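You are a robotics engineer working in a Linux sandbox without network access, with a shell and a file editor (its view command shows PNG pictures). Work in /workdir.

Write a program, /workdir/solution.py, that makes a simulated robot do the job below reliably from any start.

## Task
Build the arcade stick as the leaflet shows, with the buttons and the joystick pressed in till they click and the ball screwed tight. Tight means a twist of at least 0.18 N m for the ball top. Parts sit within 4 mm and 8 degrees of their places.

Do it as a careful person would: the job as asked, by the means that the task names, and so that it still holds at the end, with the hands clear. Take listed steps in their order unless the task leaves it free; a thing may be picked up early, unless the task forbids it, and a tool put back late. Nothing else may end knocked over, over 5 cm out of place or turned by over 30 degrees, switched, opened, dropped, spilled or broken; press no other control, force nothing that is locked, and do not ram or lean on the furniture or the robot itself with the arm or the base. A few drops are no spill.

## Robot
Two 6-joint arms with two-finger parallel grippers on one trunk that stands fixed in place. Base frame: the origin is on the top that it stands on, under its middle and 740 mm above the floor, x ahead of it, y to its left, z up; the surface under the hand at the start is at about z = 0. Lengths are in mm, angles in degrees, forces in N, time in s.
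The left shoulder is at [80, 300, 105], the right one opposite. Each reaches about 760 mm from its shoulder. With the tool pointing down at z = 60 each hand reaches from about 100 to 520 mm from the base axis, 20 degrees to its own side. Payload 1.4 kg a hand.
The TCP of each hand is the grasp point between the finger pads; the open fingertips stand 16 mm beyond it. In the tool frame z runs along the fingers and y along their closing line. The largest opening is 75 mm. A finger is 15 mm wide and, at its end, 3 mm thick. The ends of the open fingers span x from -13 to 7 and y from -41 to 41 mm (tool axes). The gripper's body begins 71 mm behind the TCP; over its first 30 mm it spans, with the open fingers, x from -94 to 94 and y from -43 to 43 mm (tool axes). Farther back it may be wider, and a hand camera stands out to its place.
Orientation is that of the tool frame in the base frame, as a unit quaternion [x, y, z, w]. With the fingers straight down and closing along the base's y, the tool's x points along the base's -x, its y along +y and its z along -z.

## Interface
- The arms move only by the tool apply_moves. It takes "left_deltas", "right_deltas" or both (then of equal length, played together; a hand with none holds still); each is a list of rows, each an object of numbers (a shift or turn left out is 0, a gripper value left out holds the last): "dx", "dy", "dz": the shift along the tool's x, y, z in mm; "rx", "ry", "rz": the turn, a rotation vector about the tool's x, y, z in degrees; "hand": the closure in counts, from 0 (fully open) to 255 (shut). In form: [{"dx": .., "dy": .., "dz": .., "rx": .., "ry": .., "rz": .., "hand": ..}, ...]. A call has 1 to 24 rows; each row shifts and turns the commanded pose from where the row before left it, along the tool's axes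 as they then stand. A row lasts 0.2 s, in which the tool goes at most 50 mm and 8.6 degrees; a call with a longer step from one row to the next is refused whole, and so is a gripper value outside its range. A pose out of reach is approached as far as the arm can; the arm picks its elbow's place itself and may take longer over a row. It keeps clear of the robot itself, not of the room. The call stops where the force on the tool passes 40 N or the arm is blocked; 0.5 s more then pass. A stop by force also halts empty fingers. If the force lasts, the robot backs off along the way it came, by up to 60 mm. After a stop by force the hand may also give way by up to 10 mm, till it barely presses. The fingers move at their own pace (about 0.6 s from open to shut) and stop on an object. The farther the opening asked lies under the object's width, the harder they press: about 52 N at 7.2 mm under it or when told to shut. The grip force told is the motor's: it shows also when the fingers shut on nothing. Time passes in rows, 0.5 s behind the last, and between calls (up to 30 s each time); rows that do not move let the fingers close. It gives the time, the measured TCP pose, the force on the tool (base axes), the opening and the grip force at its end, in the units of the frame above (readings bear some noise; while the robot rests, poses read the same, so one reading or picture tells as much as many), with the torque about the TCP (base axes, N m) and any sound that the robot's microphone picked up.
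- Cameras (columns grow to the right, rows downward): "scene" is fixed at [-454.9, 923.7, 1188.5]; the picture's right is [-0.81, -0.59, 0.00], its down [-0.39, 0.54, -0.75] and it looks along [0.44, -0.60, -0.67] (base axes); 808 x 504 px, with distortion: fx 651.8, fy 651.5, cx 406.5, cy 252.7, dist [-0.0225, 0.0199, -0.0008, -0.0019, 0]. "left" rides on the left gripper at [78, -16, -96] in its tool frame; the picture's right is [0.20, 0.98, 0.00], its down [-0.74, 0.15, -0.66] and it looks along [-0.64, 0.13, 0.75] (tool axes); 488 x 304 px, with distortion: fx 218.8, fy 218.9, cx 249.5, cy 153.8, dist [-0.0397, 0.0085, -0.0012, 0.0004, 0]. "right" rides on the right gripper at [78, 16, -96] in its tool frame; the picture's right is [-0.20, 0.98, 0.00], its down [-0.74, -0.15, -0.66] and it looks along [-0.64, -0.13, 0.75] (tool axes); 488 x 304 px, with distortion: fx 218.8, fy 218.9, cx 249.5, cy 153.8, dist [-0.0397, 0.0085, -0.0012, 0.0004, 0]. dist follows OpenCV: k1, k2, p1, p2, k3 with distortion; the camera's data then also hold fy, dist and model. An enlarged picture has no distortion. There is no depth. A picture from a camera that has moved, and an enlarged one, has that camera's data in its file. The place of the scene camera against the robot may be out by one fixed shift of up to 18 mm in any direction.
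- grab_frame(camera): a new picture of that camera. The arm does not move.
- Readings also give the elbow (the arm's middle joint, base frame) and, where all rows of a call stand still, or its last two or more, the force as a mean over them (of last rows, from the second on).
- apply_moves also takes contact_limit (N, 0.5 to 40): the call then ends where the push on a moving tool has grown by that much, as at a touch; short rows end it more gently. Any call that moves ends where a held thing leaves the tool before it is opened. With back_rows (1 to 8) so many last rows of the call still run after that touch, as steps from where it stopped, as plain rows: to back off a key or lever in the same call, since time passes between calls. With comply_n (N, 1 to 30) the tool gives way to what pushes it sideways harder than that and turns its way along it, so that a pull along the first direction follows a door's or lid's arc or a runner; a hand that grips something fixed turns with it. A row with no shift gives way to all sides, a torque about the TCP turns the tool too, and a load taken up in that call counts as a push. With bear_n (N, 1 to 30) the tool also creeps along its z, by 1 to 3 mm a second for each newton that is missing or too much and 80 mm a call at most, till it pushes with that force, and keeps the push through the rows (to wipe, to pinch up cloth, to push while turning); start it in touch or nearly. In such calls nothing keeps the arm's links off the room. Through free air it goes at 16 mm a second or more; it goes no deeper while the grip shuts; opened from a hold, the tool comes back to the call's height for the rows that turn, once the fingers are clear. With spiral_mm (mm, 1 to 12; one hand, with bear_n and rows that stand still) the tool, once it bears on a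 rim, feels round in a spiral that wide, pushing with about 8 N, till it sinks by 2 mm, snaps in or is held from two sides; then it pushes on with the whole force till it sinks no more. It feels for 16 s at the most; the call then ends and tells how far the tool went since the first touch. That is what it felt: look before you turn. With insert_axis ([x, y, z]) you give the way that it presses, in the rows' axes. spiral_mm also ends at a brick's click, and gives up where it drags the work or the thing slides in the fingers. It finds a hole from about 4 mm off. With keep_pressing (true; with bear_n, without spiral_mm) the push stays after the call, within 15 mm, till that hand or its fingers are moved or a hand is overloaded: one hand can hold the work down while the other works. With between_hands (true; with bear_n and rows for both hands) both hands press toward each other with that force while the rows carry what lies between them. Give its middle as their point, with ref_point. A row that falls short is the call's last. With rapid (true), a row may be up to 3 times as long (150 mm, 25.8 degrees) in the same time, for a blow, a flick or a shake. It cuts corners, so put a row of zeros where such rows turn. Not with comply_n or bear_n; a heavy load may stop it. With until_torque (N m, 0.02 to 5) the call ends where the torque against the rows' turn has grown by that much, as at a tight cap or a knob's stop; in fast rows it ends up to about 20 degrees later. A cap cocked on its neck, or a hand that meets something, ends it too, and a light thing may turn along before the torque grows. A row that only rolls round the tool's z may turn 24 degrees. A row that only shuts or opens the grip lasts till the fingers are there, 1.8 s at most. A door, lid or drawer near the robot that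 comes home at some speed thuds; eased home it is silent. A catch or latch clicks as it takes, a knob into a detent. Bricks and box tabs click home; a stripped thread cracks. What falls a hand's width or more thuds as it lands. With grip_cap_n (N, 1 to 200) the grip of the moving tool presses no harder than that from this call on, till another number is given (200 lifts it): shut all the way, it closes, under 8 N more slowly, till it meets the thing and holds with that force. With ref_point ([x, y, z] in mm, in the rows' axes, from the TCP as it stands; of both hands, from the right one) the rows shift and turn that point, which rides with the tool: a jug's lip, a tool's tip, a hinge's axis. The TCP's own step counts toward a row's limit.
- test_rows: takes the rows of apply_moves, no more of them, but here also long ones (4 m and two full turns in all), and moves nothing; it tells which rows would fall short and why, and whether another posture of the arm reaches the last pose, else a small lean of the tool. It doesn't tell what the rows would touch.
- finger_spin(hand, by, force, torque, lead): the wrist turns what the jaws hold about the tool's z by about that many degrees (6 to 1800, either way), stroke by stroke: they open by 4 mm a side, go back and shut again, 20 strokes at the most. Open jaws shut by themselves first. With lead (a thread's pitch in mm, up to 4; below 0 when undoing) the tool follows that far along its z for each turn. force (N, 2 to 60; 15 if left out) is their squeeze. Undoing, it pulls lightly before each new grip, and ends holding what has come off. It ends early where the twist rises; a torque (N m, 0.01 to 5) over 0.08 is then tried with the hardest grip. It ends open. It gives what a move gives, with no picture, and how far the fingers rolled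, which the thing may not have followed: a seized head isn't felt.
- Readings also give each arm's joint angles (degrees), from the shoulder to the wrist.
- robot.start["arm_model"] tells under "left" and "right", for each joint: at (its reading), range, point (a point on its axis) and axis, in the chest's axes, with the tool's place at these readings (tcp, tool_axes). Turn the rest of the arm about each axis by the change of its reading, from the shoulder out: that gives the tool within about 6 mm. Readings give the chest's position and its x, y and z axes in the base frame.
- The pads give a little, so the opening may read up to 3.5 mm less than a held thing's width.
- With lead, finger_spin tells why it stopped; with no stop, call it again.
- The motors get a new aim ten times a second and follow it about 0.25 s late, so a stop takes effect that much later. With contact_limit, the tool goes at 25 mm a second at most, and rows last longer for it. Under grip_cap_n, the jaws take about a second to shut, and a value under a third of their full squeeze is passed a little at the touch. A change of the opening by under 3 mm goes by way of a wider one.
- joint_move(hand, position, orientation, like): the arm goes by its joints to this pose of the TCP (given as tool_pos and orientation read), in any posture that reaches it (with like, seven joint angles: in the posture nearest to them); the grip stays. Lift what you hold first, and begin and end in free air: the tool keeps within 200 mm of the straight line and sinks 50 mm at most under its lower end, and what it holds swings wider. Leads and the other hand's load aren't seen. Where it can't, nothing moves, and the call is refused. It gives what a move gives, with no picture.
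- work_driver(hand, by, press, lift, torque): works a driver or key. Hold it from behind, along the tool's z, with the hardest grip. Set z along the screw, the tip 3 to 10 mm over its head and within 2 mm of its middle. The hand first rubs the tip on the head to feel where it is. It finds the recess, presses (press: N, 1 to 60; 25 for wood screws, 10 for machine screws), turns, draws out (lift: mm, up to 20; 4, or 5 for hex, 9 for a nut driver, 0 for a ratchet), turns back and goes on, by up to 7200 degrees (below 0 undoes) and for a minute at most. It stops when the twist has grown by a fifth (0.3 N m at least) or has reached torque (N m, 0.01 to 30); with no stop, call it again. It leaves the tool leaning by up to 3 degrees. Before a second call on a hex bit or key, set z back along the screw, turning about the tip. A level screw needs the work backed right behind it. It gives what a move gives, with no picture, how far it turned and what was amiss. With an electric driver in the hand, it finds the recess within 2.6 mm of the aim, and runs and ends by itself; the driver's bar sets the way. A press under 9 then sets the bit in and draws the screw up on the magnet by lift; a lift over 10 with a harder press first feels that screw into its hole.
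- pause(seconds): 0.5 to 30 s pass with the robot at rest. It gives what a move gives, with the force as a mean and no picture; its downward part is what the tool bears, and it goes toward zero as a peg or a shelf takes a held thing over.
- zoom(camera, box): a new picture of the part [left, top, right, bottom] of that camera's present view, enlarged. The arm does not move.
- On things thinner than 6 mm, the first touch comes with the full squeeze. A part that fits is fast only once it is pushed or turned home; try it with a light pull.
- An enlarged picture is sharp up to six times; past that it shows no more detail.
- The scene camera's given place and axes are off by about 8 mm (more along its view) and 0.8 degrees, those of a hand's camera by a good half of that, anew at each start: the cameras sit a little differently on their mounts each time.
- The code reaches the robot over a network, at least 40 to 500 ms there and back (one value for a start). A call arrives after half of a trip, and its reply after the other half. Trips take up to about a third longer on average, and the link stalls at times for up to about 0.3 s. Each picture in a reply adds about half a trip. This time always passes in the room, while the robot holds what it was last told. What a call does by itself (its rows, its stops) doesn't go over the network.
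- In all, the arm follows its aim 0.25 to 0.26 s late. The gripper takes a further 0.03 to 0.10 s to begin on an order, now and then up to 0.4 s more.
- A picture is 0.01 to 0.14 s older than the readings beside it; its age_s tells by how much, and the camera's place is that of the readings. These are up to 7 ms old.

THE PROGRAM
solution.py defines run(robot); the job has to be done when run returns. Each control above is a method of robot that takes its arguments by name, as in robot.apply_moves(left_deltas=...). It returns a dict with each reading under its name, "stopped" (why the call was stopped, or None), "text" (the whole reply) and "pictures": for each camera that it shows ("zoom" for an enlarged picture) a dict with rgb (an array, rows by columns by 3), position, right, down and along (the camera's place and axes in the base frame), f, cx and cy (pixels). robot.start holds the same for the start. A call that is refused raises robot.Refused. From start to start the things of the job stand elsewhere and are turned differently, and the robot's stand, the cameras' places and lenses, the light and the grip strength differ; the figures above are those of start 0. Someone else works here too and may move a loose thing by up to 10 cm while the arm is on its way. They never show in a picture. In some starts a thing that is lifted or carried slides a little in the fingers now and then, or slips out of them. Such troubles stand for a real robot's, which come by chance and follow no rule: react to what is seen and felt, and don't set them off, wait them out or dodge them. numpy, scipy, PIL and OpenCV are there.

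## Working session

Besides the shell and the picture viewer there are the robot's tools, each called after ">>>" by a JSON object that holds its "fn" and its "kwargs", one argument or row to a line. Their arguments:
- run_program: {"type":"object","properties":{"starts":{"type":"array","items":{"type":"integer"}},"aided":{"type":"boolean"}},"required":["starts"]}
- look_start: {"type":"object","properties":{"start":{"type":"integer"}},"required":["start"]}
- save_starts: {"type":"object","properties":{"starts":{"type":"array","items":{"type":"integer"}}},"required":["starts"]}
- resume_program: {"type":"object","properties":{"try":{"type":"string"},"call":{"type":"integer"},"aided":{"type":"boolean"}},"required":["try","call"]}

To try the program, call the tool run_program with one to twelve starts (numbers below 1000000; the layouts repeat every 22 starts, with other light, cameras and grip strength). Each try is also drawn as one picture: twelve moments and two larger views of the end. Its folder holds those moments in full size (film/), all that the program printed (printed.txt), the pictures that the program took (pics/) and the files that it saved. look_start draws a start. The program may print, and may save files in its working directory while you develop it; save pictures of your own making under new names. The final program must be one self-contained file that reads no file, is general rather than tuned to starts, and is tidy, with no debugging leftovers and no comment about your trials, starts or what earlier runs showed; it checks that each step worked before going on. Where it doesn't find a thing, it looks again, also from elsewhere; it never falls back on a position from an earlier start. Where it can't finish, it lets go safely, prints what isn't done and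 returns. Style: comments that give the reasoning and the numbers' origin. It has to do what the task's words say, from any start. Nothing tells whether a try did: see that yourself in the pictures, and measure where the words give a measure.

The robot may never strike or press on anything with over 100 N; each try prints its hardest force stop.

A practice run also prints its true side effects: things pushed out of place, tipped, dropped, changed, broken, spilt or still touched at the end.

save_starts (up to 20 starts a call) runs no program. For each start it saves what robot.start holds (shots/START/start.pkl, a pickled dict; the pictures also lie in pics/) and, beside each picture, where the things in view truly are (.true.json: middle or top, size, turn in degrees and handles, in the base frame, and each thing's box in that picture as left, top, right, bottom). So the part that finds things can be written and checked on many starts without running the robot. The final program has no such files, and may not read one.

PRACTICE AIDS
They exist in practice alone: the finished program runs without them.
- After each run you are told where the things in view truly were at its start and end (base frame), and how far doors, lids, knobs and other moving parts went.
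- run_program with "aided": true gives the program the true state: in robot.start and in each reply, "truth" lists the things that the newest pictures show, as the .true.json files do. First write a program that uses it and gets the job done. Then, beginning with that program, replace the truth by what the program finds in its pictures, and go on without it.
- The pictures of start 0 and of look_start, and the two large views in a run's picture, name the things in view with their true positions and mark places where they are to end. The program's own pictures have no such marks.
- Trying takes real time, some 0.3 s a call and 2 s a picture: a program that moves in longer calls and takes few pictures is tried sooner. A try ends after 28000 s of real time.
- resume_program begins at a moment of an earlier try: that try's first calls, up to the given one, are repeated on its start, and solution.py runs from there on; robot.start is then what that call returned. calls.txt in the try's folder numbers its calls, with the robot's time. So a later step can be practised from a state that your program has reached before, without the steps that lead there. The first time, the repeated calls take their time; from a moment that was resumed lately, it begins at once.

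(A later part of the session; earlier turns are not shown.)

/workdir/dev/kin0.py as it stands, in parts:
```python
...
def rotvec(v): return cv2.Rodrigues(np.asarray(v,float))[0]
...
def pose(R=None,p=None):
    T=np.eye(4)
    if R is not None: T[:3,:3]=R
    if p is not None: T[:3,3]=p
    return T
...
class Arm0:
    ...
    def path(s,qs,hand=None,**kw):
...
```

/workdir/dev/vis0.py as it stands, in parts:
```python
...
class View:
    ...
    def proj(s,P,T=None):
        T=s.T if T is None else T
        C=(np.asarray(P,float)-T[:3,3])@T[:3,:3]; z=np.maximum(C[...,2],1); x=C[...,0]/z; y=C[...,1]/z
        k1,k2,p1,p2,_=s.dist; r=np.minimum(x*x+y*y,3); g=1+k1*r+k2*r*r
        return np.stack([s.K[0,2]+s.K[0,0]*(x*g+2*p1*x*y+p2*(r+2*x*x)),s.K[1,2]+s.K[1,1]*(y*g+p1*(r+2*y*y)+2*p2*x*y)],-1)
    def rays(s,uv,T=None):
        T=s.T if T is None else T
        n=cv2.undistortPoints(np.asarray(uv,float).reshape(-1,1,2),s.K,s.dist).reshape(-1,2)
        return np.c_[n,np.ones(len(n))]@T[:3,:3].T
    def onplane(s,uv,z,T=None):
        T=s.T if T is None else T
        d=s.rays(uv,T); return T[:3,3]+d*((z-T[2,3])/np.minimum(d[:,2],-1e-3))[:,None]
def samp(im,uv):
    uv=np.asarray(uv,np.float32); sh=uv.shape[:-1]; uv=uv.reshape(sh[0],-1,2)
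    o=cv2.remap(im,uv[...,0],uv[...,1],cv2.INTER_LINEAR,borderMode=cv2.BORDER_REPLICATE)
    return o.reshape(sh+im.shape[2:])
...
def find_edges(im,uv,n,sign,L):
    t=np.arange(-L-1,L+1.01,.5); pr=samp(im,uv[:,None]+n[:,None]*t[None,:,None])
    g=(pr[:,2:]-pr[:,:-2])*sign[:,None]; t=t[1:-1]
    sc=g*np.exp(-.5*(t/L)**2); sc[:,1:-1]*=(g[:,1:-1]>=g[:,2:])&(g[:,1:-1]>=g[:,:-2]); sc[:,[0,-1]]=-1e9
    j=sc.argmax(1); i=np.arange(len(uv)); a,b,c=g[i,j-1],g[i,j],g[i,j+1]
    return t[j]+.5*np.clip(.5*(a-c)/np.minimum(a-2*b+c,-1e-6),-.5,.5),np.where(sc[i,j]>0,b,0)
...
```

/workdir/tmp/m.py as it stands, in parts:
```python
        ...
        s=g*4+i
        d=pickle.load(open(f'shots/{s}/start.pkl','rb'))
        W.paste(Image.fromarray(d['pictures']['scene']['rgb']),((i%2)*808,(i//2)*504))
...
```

View /workdir/tmp/a.png

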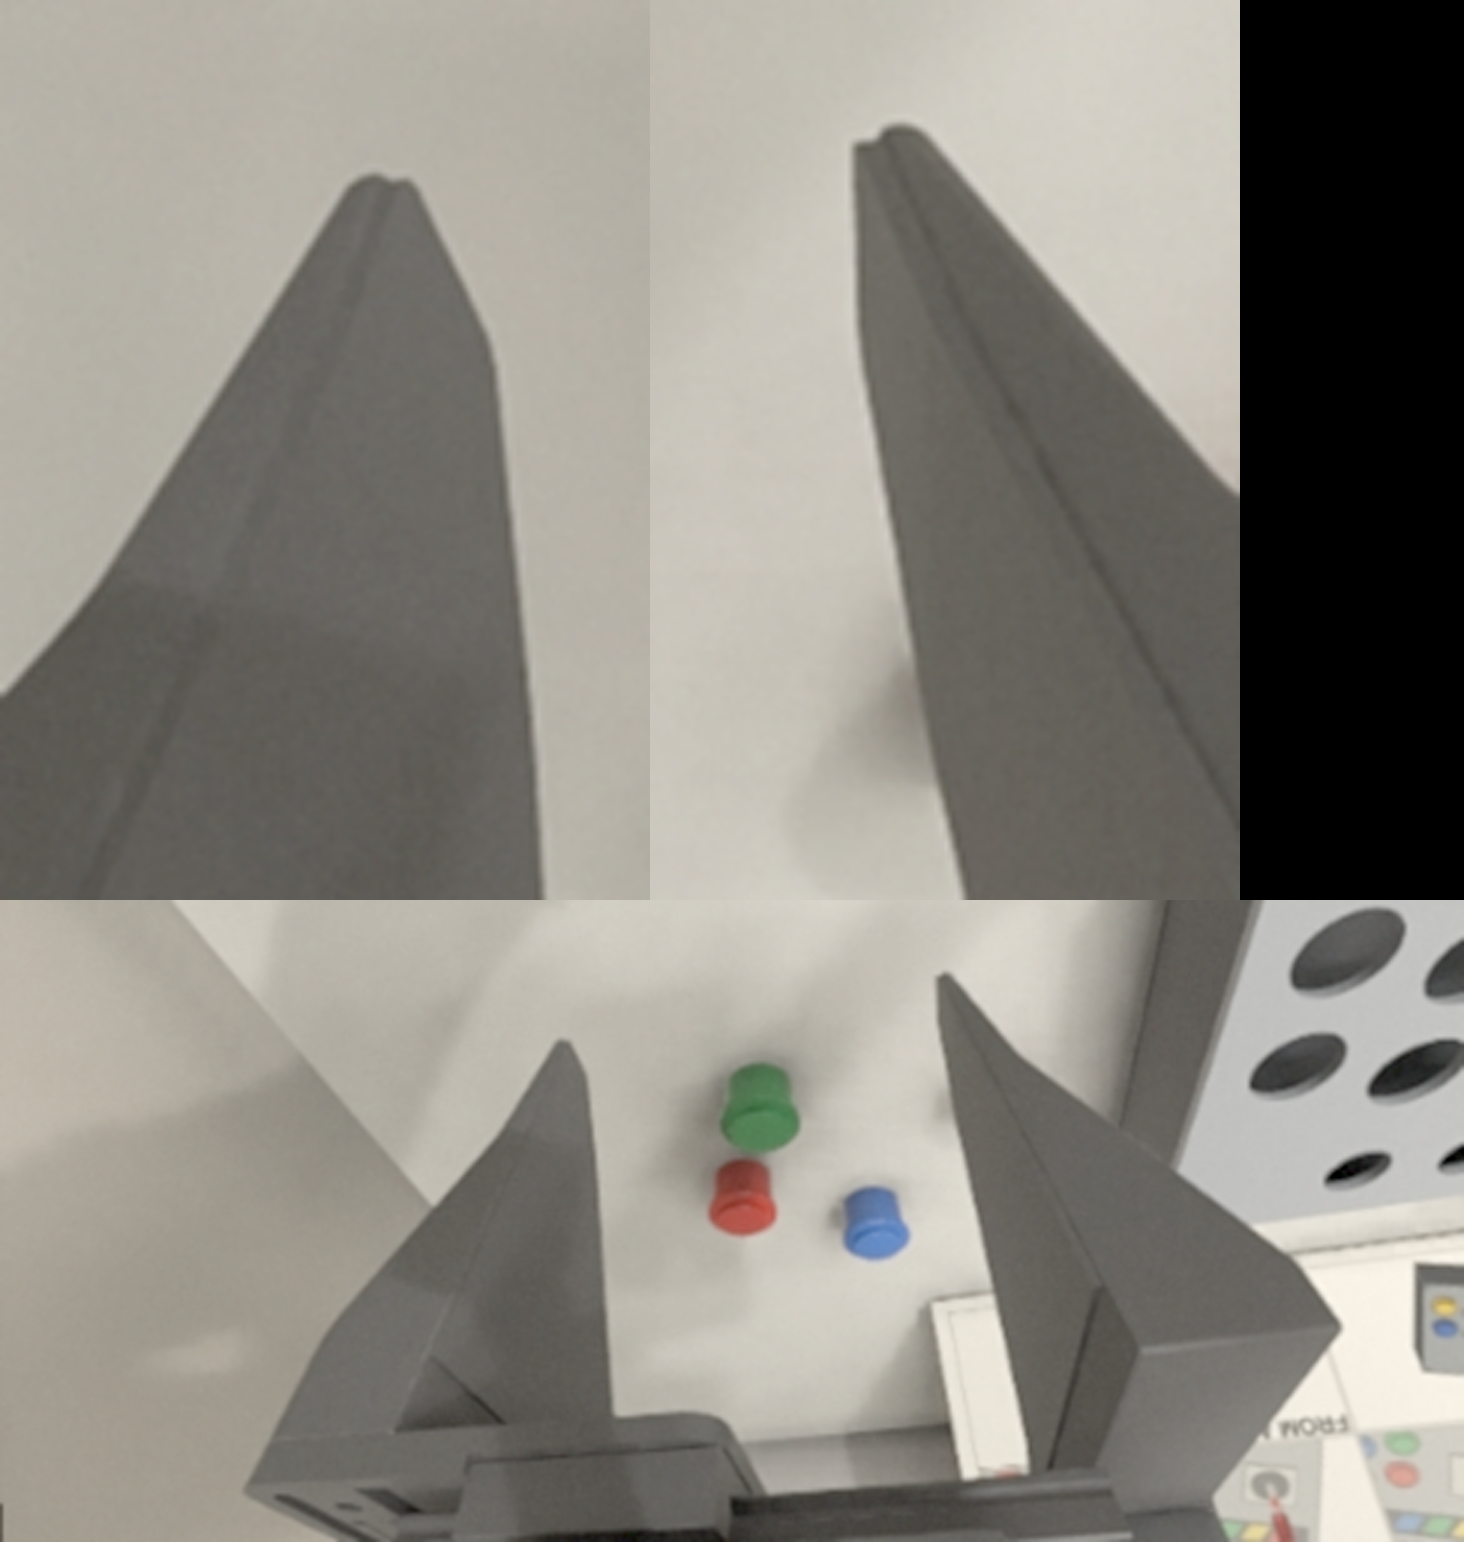

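```bash
cd /workdir; cat > tmp/a7.py <<'E'
import sys; sys.path.insert(0,'dev')
from vis0 import *
from scipy.optimize import least_squares
np.set_printoptions(precision=2,suppress=True,linewidth=220)
st,calls=pickle.load(open('runs/008_start7/log.pkl','rb'))
ims=[]
for n,k,r,t in calls:
    if n not in('zoom','grab_frame'): last=r; continue
    if k['camera']=='right':
        v=View(list(r['pictures'].values())[0]); ims.append((v,last['right_opening'],n))
X0=pickle.load(open('tmp/f.pkl','rb'))[0][1]
def segs(g,o):
    t0,t1,z1,t2,xb,xb2,xf2,dy=g; S=[]
    for s in(-1,1):
        y=s*(o/2+dy)
        S+=[([6.5,y+s*t0,15],[6.5,y+s*t1,z1],[0,s,0]),([6.5,y+s*t1,z1],[6.5,y+s*t2,-50],[0,s,0]),([6.5,y,16],[6.5,y+s*t0,16],[0,0,1])]
        if s*(y-14)>8: S+=[([6.5,y,16],[xb,y,16],[0,0,1]),([xb,y,16],[xb2,y,-30],[-1,0,1])]
        elif s*(y-14)<-3 and o>10: S+=[([xf2,y,16],[xf2,y,-30],[0,-s,0])]
    P=[];N=[];D=[]
    for a,b,n in S:
        a=np.array(a);b=np.array(b); t=np.linspace(.15,.85,12)[:,None]; P.append(a+t*(b-a)); N.append(np.tile(n,(12,1))); D.append(np.tile(b-a,(12,1)))
    return np.vstack(P),np.vstack(N),np.vstack(D)
p=np.r_[np.zeros(6),3,6,-12,22,0,-40,6.5,0,0]
XX=lambda p:pose(rotvec(np.radians(p[3:6]))@X0[:3,:3],X0[:3,3]+p[:3])
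# coarse: camera offset from the two tips picked by hand
v=ims[1][0]; tips=np.array([[385/5,120+180/5],[370+(872-650)/5,70+138/5]])
p[:3]=least_squares(lambda x:(v.proj([[6.5,-38.3,16],[6.5,38.3,16]],XX(np.r_[x,0,0,0]))-tips).ravel(),[0,0,0.]).x; print(p[:3])
for L in(14,10,6,4,3,3):
    obs=[]
    for v,o,n_ in ims:
        P,N,D=segs(p[6:14],o); uv=v.proj(P,XX(p)); tn=v.proj(P+D*.01,XX(p))-uv; n=np.c_[tn[:,1],-tn[:,0]]; n/=np.linalg.norm(n,axis=1)[:,None]
        n*=np.sign(((v.proj(P+N*.1,XX(p))-uv)*n).sum(1))[:,None]
        d,g=find_edges(v.grey,uv,n,np.ones(len(P)),L*(1 if n_=='zoom' else .5)); ok=(g>6)&(uv>4).all(1)&(uv<[484,300]).all(1)
        obs.append((v,o,uv+n*d[:,None],n,ok))
    def f(p): return np.r_[np.concatenate([(((t-v.proj(segs(p[6:14],o)[0],XX(p)))*n).sum(1)-p[14])[ok] for v,o,t,n,ok in obs]),p[3:6]/.5]
    r=least_squares(f,p,loss='cauchy',f_scale=L/6); p=r.x; print(p,np.median(np.abs(r.fun)))
W=[]
for v,o,n_ in (ims[1],ims[7],ims[0],ims[6]):
    im=cv2.resize(v.rgb[:304],None,fx=1.6,fy=1.6)
    for u in v.proj(segs(p[6:14],o)[0],XX(p)): cv2.circle(im,tuple(((u+.5)*1.6-.5).round().astype(int)),1,(255,0,0),-1)
    W.append(im)
cv2.imwrite('tmp/a.png',np.vstack([np.hstack(W[:2]),np.hstack(W[2:])])[...,::-1])
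E
python3 tmp/a7.py
```

```text
[ 0.32 -0.66  2.54]Traceback (most recent call last):
  File "/workdir/tmp/a7.py", line 36, in <module>
    r=least_squares(f,p,loss='cauchy',f_scale=L/6); p=r.x; print(p,np.median(np.abs(r.fun)))
    return func(*args, **kwargs)
    result = trf(vector_fun.fun, vector_fun.jac, x0, f0, J0, lb, ub, ftol, xtol,
                 gtol, max_nfev, x_scale, loss_function, tr_solver,
                 tr_options.copy(), verbose, callback=callback_wrapped)
    return trf_no_bounds(
        fun, jac, x0, f0, J0, ftol, xtol, gtol, max_nfev, x_scale,
        loss_function, tr_solver, tr_options, verbose, callback=callback)
    f_new = fun(x_new)
    self._update_fun()
    ~~~~~~~~~~~~~~~~^^
    self.f = self.fun_wrapped(xp_copy(self.x))
             ~~~~~~~~~~~~~~~~^^^^^^^^^^^^^^^^^
    return np.atleast_1d(self.fun(x))
                         ~~~~~~~~^^^
    return self.f(x, *self.args, **self.kwargs)
           ~~~~~~^^^^^^^^^^^^^^^^^^^^^^^^^^^^^^
  File "/workdir/tmp/a7.py", line 35, in f
    def f(p): return np.r_[np.concatenate([(((t-v.proj(segs(p[6:14],o)[0],XX(p)))*n).sum(1)-p[14])[ok] for v,o,t,n,ok in obs]),p[3:6]/.5]
                                              ~^~~~~~~~~~~~~~~~~~~~~~~~~~~~~~~~~
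ValueError: operands could not be broadcast together with shapes (96,2) (108,2) 
```

View /workdir/tmp/a.png

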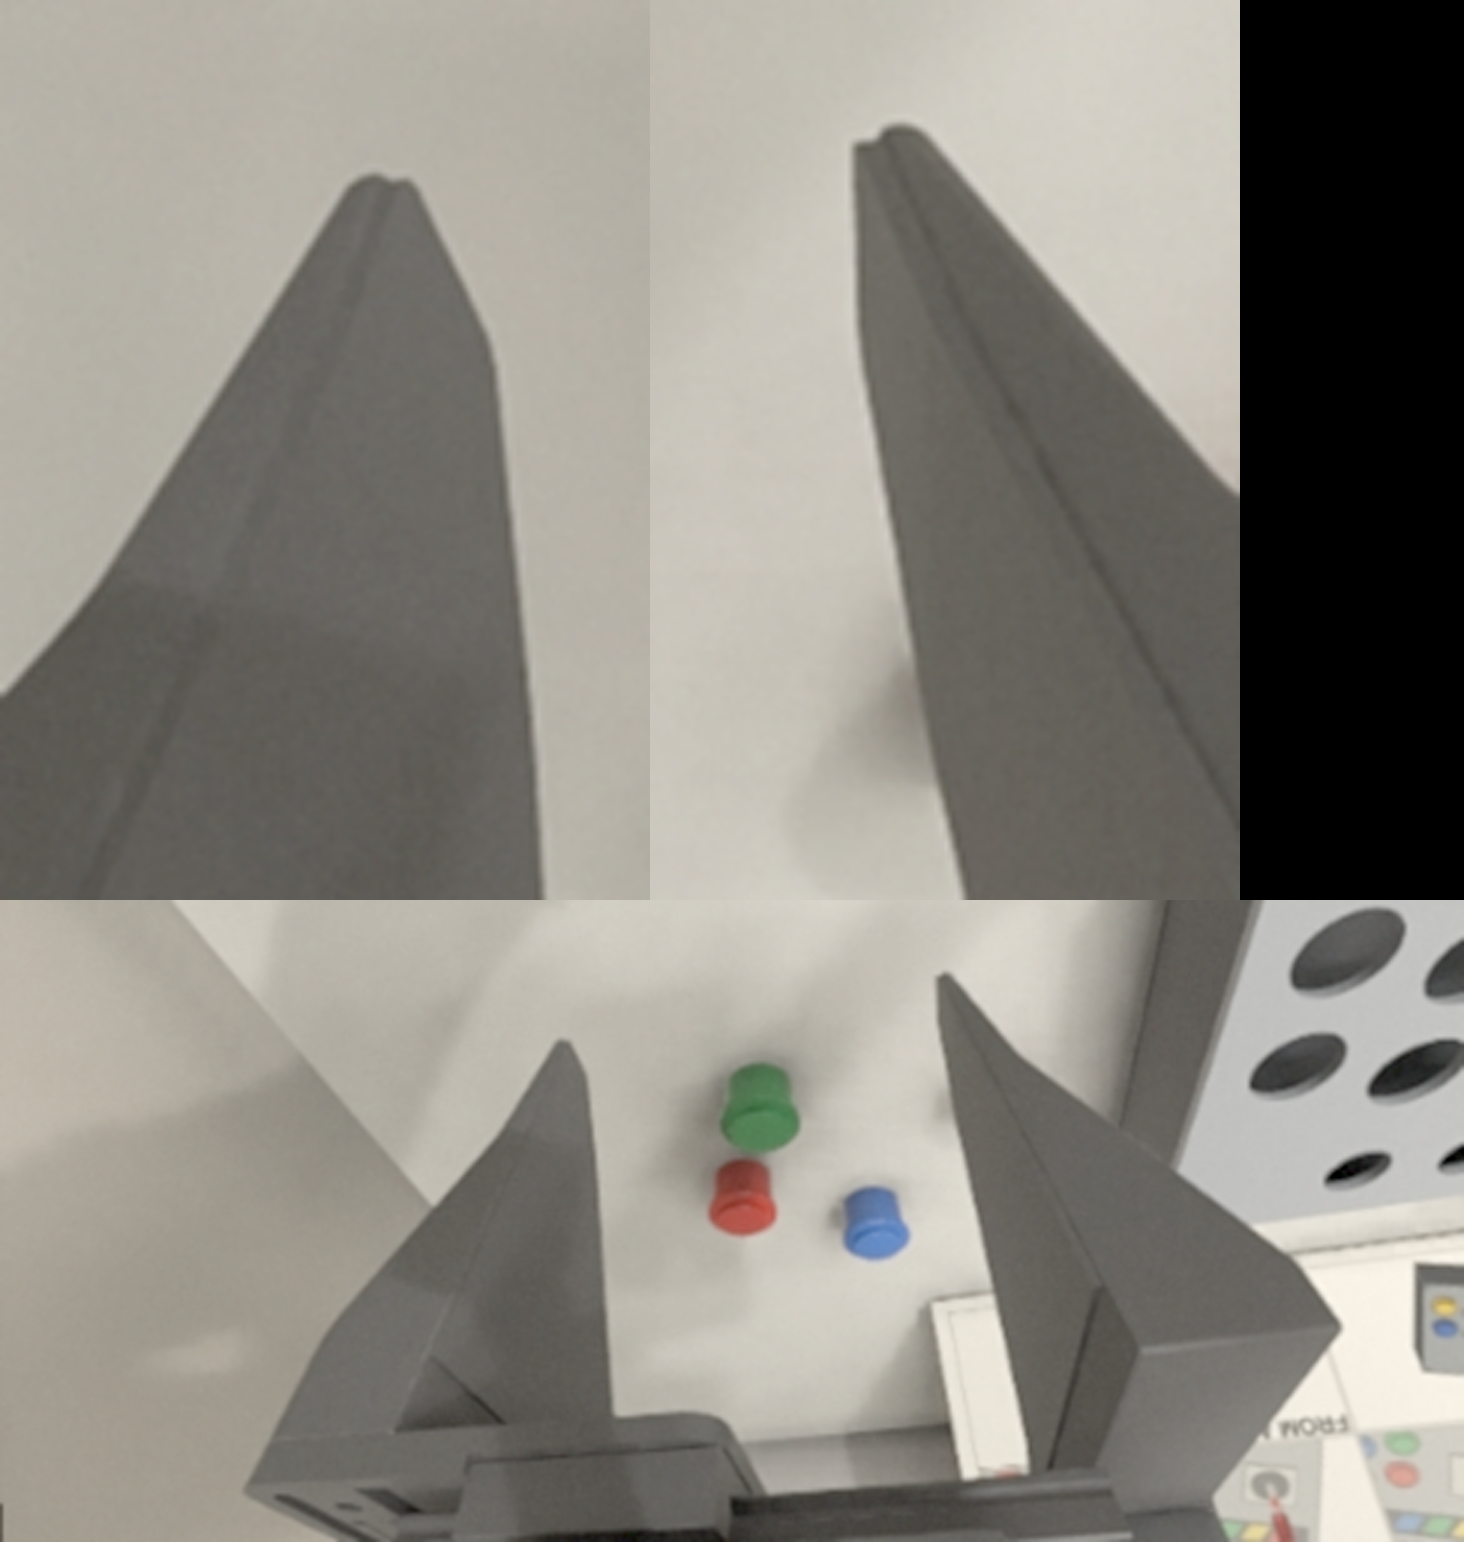

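```bash
cd /workdir; sed -i 's/if s\*(y-14)>8:/if o\/2-s*14>8:/; s/elif s\*(y-14)<-3 and/elif o\/2-s*14<-2 and/' tmp/a7.py; python3 tmp/a7.py
```

```text
[ 0.32 -0.66  2.54]
[ -1.63  -0.69   0.27   0.03   1.09  -0.05   3.04   7.68 -12.23  23.1   -7.04 -39.27  -0.48  -0.03  -0.19] 0.32050249651240714
[ -1.54  -0.58   0.18   0.05   1.08  -0.01   2.99   7.6  -12.07  23.09  -7.33 -38.79  -7.21   0.03  -0.18] 0.26983474620480774
[ -1.22  -0.42   0.14   0.09   0.96   0.02   3.01   7.6  -11.99  23.16  -7.31 -38.82 -13.56   0.08  -0.2 ] 0.24362629065572883
[ -0.67  -0.29   0.44   0.15   0.69   0.04   3.01   7.64 -11.86  23.41  -7.19 -38.75 -16.08   0.11  -0.17] 0.22442500379892497
[ -0.53  -0.24   0.6    0.16   0.59   0.05   3.     7.64 -11.82  23.52  -7.05 -38.78 -16.49   0.1   -0.16] 0.20471000404735704
[ -0.39  -0.2    0.74   0.18   0.51   0.06   3.     7.65 -11.74  23.59  -7.02 -38.73 -17.65   0.1   -0.15] 0.2077984277284723
```

```bash
cd /workdir; cat > tmp/a8.py <<'E'
import sys; sys.path.insert(0,'dev')
from vis0 import *
np.set_printoptions(precision=0,suppress=True,linewidth=220)
V={s:View(pickle.load(open(f'shots/{s}/start.pkl','rb'))['pictures']['scene']) for s in range(22)}
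def tri(obs):
    A=np.zeros((3,3));b=np.zeros(3)
    for s,uv in obs:
        d=V[s].rays([uv])[0]; d/=np.linalg.norm(d); M=np.eye(3)-np.outer(d,d); A+=M; b+=M@V[s].T[:3,3]
    return np.linalg.solve(A,b)
print('TL',tri([(1,(53,157)),(0,(215,186)),(10,(72,117)),(15,(86,160))]))
print('TR',tri([(0,(330,121)),(15,(283,1)),(7,(291,155))]))
print('BL',V[1].onplane([(194,272)],0),V[10].onplane([(188,235)],0),'BR',V[1].onplane([(352,109)],0),V[10].onplane([(370,94)],0))
print('mast',V[1].onplane([(487,400)],40),V[10].onplane([(486,358)],40),V[1].onplane([(487-32,400),(487+32,400)],20))
print('mast up',tri([(0,(592,178)),(16,(738,3)),(12,(682,15))]))
print('table',V[0].onplane([(593,242),(395,495)],0),V[6].onplane([(494,62),(676,320)],0),V[18].onplane([(690,175),(592,480)],0),V[9].onplane([(547,166),(517,440)],0))
print('holder',V[0].onplane([(222,375),(300,420),(331,390),(262,338)],10))
print('leaf2',V[0].onplane([(62,465),(218,341)],0), 'board',V[0].onplane([(139,457),(218,501),(276,434),(209,390)],8))
print('base plate',V[1].onplane([(518,277),(539,299),(611,227),(592,207)],0))
# leaflet's bottom edge in every start: rectify the table
W=[]
for s in (1,2,3,4,5,6,9,13,17,18,20,21):
    v=V[s]; X,Y=np.meshgrid(np.arange(720,-150,-3.),np.arange(450,-1000,-3.),indexing='ij')
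    im=samp(v.rgb,v.proj(np.dstack([X,Y,0*X]))).copy()
    for x in range(0,700,100): cv2.line(im,(0,int((720-x)/3)),(500,int((720-x)/3)),(0,120,255),1)
    for y in range(-900,500,100): cv2.line(im,(int((450-y)/3),0),(int((450-y)/3),300),(0,120,255) if y else (255,0,0),1)
    cv2.putText(im,str(s),(5,280),0,.8,(255,255,0),2); W.append(im)
cv2.imwrite('tmp/a.png',np.vstack([np.hstack(W[i:i+3]) for i in (0,3,6,9)])[...,::-1])
E
python3 tmp/a8.py
```

```text
TL [605. 207. 327.]
TR [ 614. -183.  278.]
BL [[518. 166.   0.]] [[534. 246.   0.]] BR [[ 527. -256.    0.]] [[ 530. -186.    0.]]
mast [[-8.  3. 40.]] [[17. -3. 40.]] [[ 30.  35.  20.]
 [-49. -33.  20.]]
mast up [-164.  -19.  534.]
table [[ -65. -496.    0.]
 [ -68.  431.    0.]] [[ 722. -694.    0.]
 [ -65. -698.    0.]] [[ 752. -886.    0.]
 [ -29. -881.    0.]] [[ 752. -704.    0.]
 [ -35. -709.    0.]]
holder [[415. 435.  10.]
 [192. 419.  10.]
 [190. 322.  10.]
 [421. 305.  10.]]
leaf2 [[510. 775.   0.]
 [506. 368.   0.]] board [[395. 674.   8.]
 [195. 644.   8.]
 [210. 472.   8.]
 [408. 479.   8.]]
base plate [[  80. -202.    0.]
 [  28. -195.    0.]
 [  10. -387.    0.]
 [  59. -396.    0.]]
```

View /workdir/tmp/a.png

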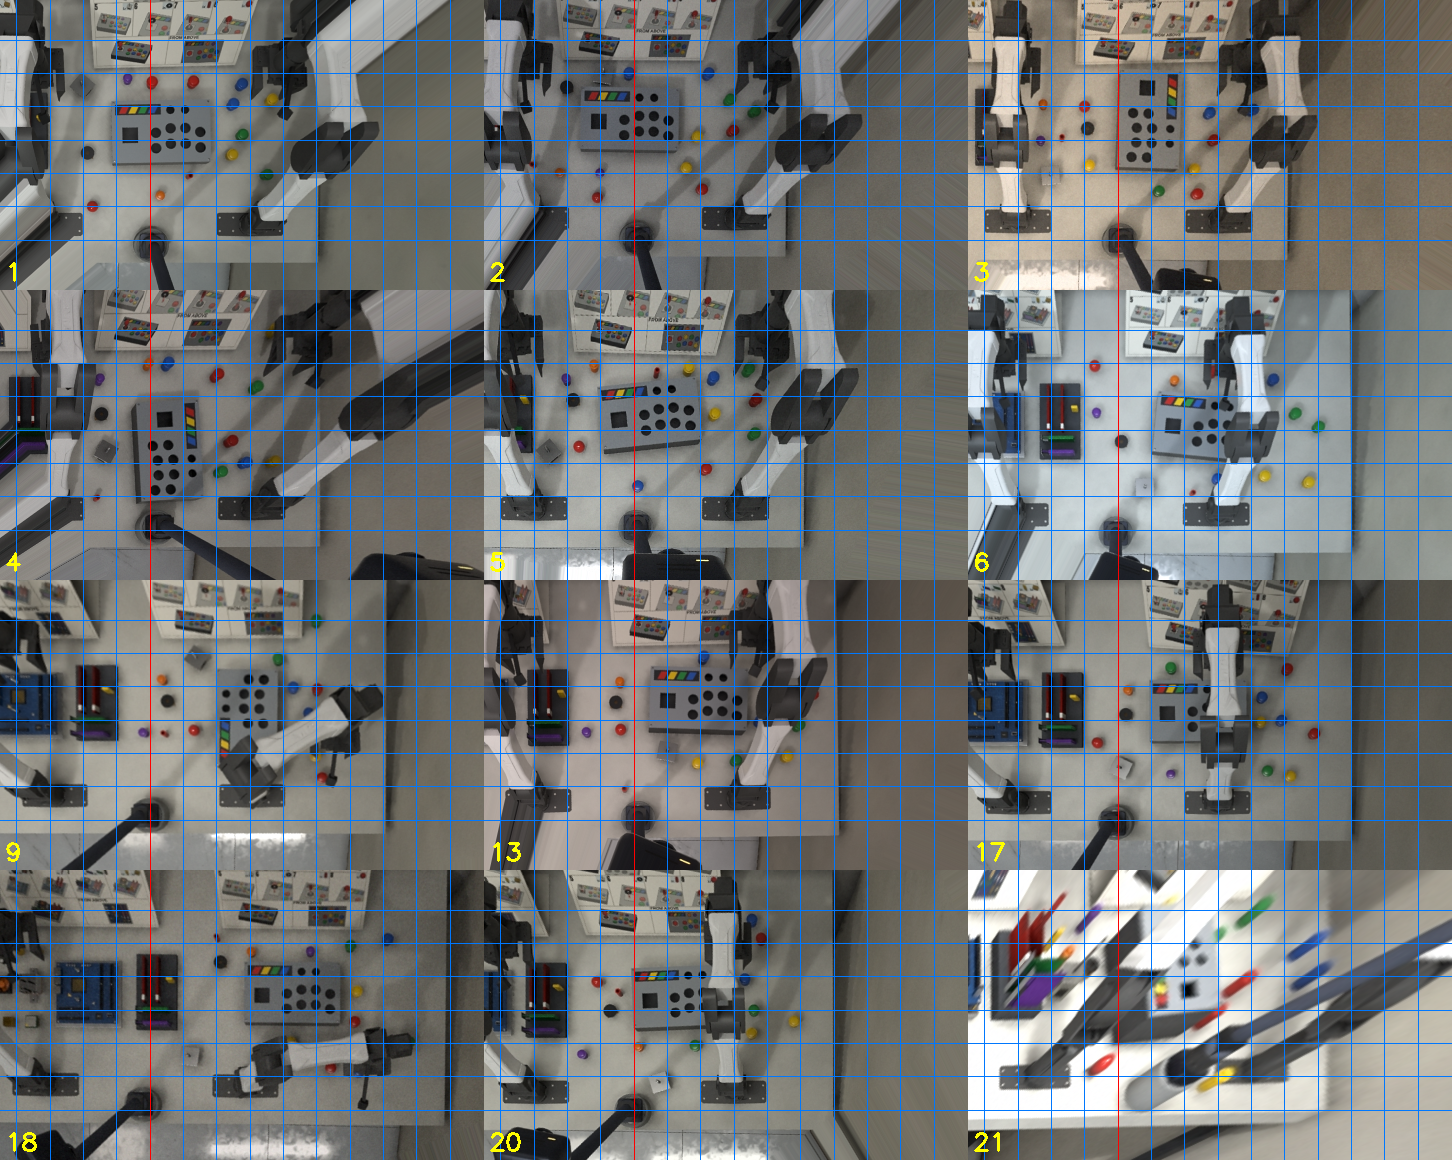

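```bash
cd /workdir; cat > tmp/a9.py <<'E'
import sys; sys.path.insert(0,'dev')
from vis0 import *
import json
from scipy.optimize import least_squares
np.set_printoptions(precision=1,suppress=True,linewidth=220)
V={s:View(pickle.load(open(f'shots/{s}/start.pkl','rb'))['pictures']['scene']) for s in range(22)}
def sheet(p,u,w):  # u: to the reader's right, w: up the sheet
    x0,y0,yaw,lean=p[:4]; a=np.radians(lean)
    L=np.stack([w*np.sin(a),-u,w*np.cos(a)],-1); return L@rotvec([0,0,np.radians(yaw)]).T+[x0,y0,0]
# start 0: three corners + start 1: three corners
f=lambda p:np.r_[(V[0].proj(sheet(p,np.array([-1,1,1])*p[4]/2,np.array([1,1,0])*p[5]))-[(215,186),(330,121),(374,203)]).ravel(),(V[1].proj(sheet([p[6],p[7],p[8],p[3]],np.array([-1,-1,1])*p[4]/2,np.array([1,0,0])*p[5]))-[(53,157),(194,272),(352,109)]).ravel()]
r=least_squares(f,[525,-40,0,25,420,297,525,-40,0]); print(r.x,r.fun); p=r.x
U,Wv=np.meshgrid(np.arange(-220,220,.5),np.arange(310,-10,-.5))
z=View({**json.load(open('runs/004_start1/pics/001_zoom.json')),'rgb':cv2.imread('runs/004_start1/z0.png')[...,::-1].copy()})
ref=samp(z.rgb,z.proj(sheet([p[6],p[7],p[8],p[3]],U,Wv)))
cv2.imwrite('tmp/ref.png',ref[...,::-1])
U2,W2=U[::6,::6],Wv[::6,::6]; R=np.log(cv2.GaussianBlur(ref.mean(2),(0,0),3)[::6,::6]); R-=cv2.GaussianBlur(R,(0,0),6)
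tiles=[]
for s in range(22):
    v=V[s]; lg=np.log(v.grey+3); best=(-9,)
    def sc(q):
        I=samp(lg,v.proj(sheet([*q,p[3]],U2,W2))); I=np.clip(I-cv2.GaussianBlur(I,(0,0),6),-1,.4); return (I*R).sum()/np.sqrt((I*I).sum()*(R*R).sum()+1e-9)
    for x0 in range(455,570,12):
        for y0 in range(-480,80,10):
            c=sc([x0,y0,0])
            if c>best[0]: best=(c,[x0,y0,0])
    from scipy.optimize import minimize
    q=minimize(lambda q:-sc(q),best[1],method='Nelder-Mead',options=dict(initial_simplex=np.array(best[1])+np.vstack([np.zeros(3),np.diag([6,6,2])]),maxfev=120)).x
    print(s,q,round(sc(q),2))
    t=samp(v.rgb,v.proj(sheet([*q,p[3]],U[400:,60:-100],Wv[400:,60:-100]))); t=cv2.resize(np.clip(t*(200/np.percentile(t,90)),0,255).astype(np.uint8),(480,160)); cv2.putText(t,str(s),(3,20),0,.7,(255,0,0),2); tiles.append(t)
tiles+=[0*t]*2
T=np.vstack([np.hstack(tiles[i:i+3]) for i in range(0,24,3)]); cv2.imwrite('tmp/a.png',T[...,::-1])
E
python3 tmp/a9.py
```

```text
[534.3 -65.3  -1.1  36.4 421.4 287.6 523.9 -43.6   1.1] [-1.2  0.9 -1.5 -3.1  3.   1.   1.8  0.2 -1.1 -0.3 -1.2  0.4]
0 [519.3 -48.3   0.3] 0.55
1 [524.5 -43.8   1.1] 0.99
2 [543.7   4.6  -0.5] 0.92
3 [533.7 -85.5   1.1] 0.93
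4 [549.1 -50.6  -0.2] 0.84
5 [538.1 -31.6  -1.6] 0.71
6 [ 524.3 -232.8    0. ] 0.7
7 [545.4 -60.9  -0.6] 0.28
8 [ 550.  -256.2   -2.4] 0.33
9 [ 548.6 -236.9    0. ] 0.79
10 [524.1  24.7   1.6] 0.83
11 [ 546.4 -193.7   -2.3] 0.34
12 [576.6 -39.2  14.4] 0.17
13 [ 532.3 -146.7    1.2] 0.82
14 [492.  -42.4   1.7] 0.26
15 [498.8  34.3  -0.7] 0.67
16 [ 541.5 -290.1   -1.3] 0.1
17 [ 506.9 -298.4   -4.2] 0.6
18 [ 543.4 -425.1   -1. ] 0.71
19 [564.5 -69.9   1.2] 0.13
20 [524.  -59.5  -0.6] 0.54
21 [ 540.5 -450.     2.8] 0.12
```

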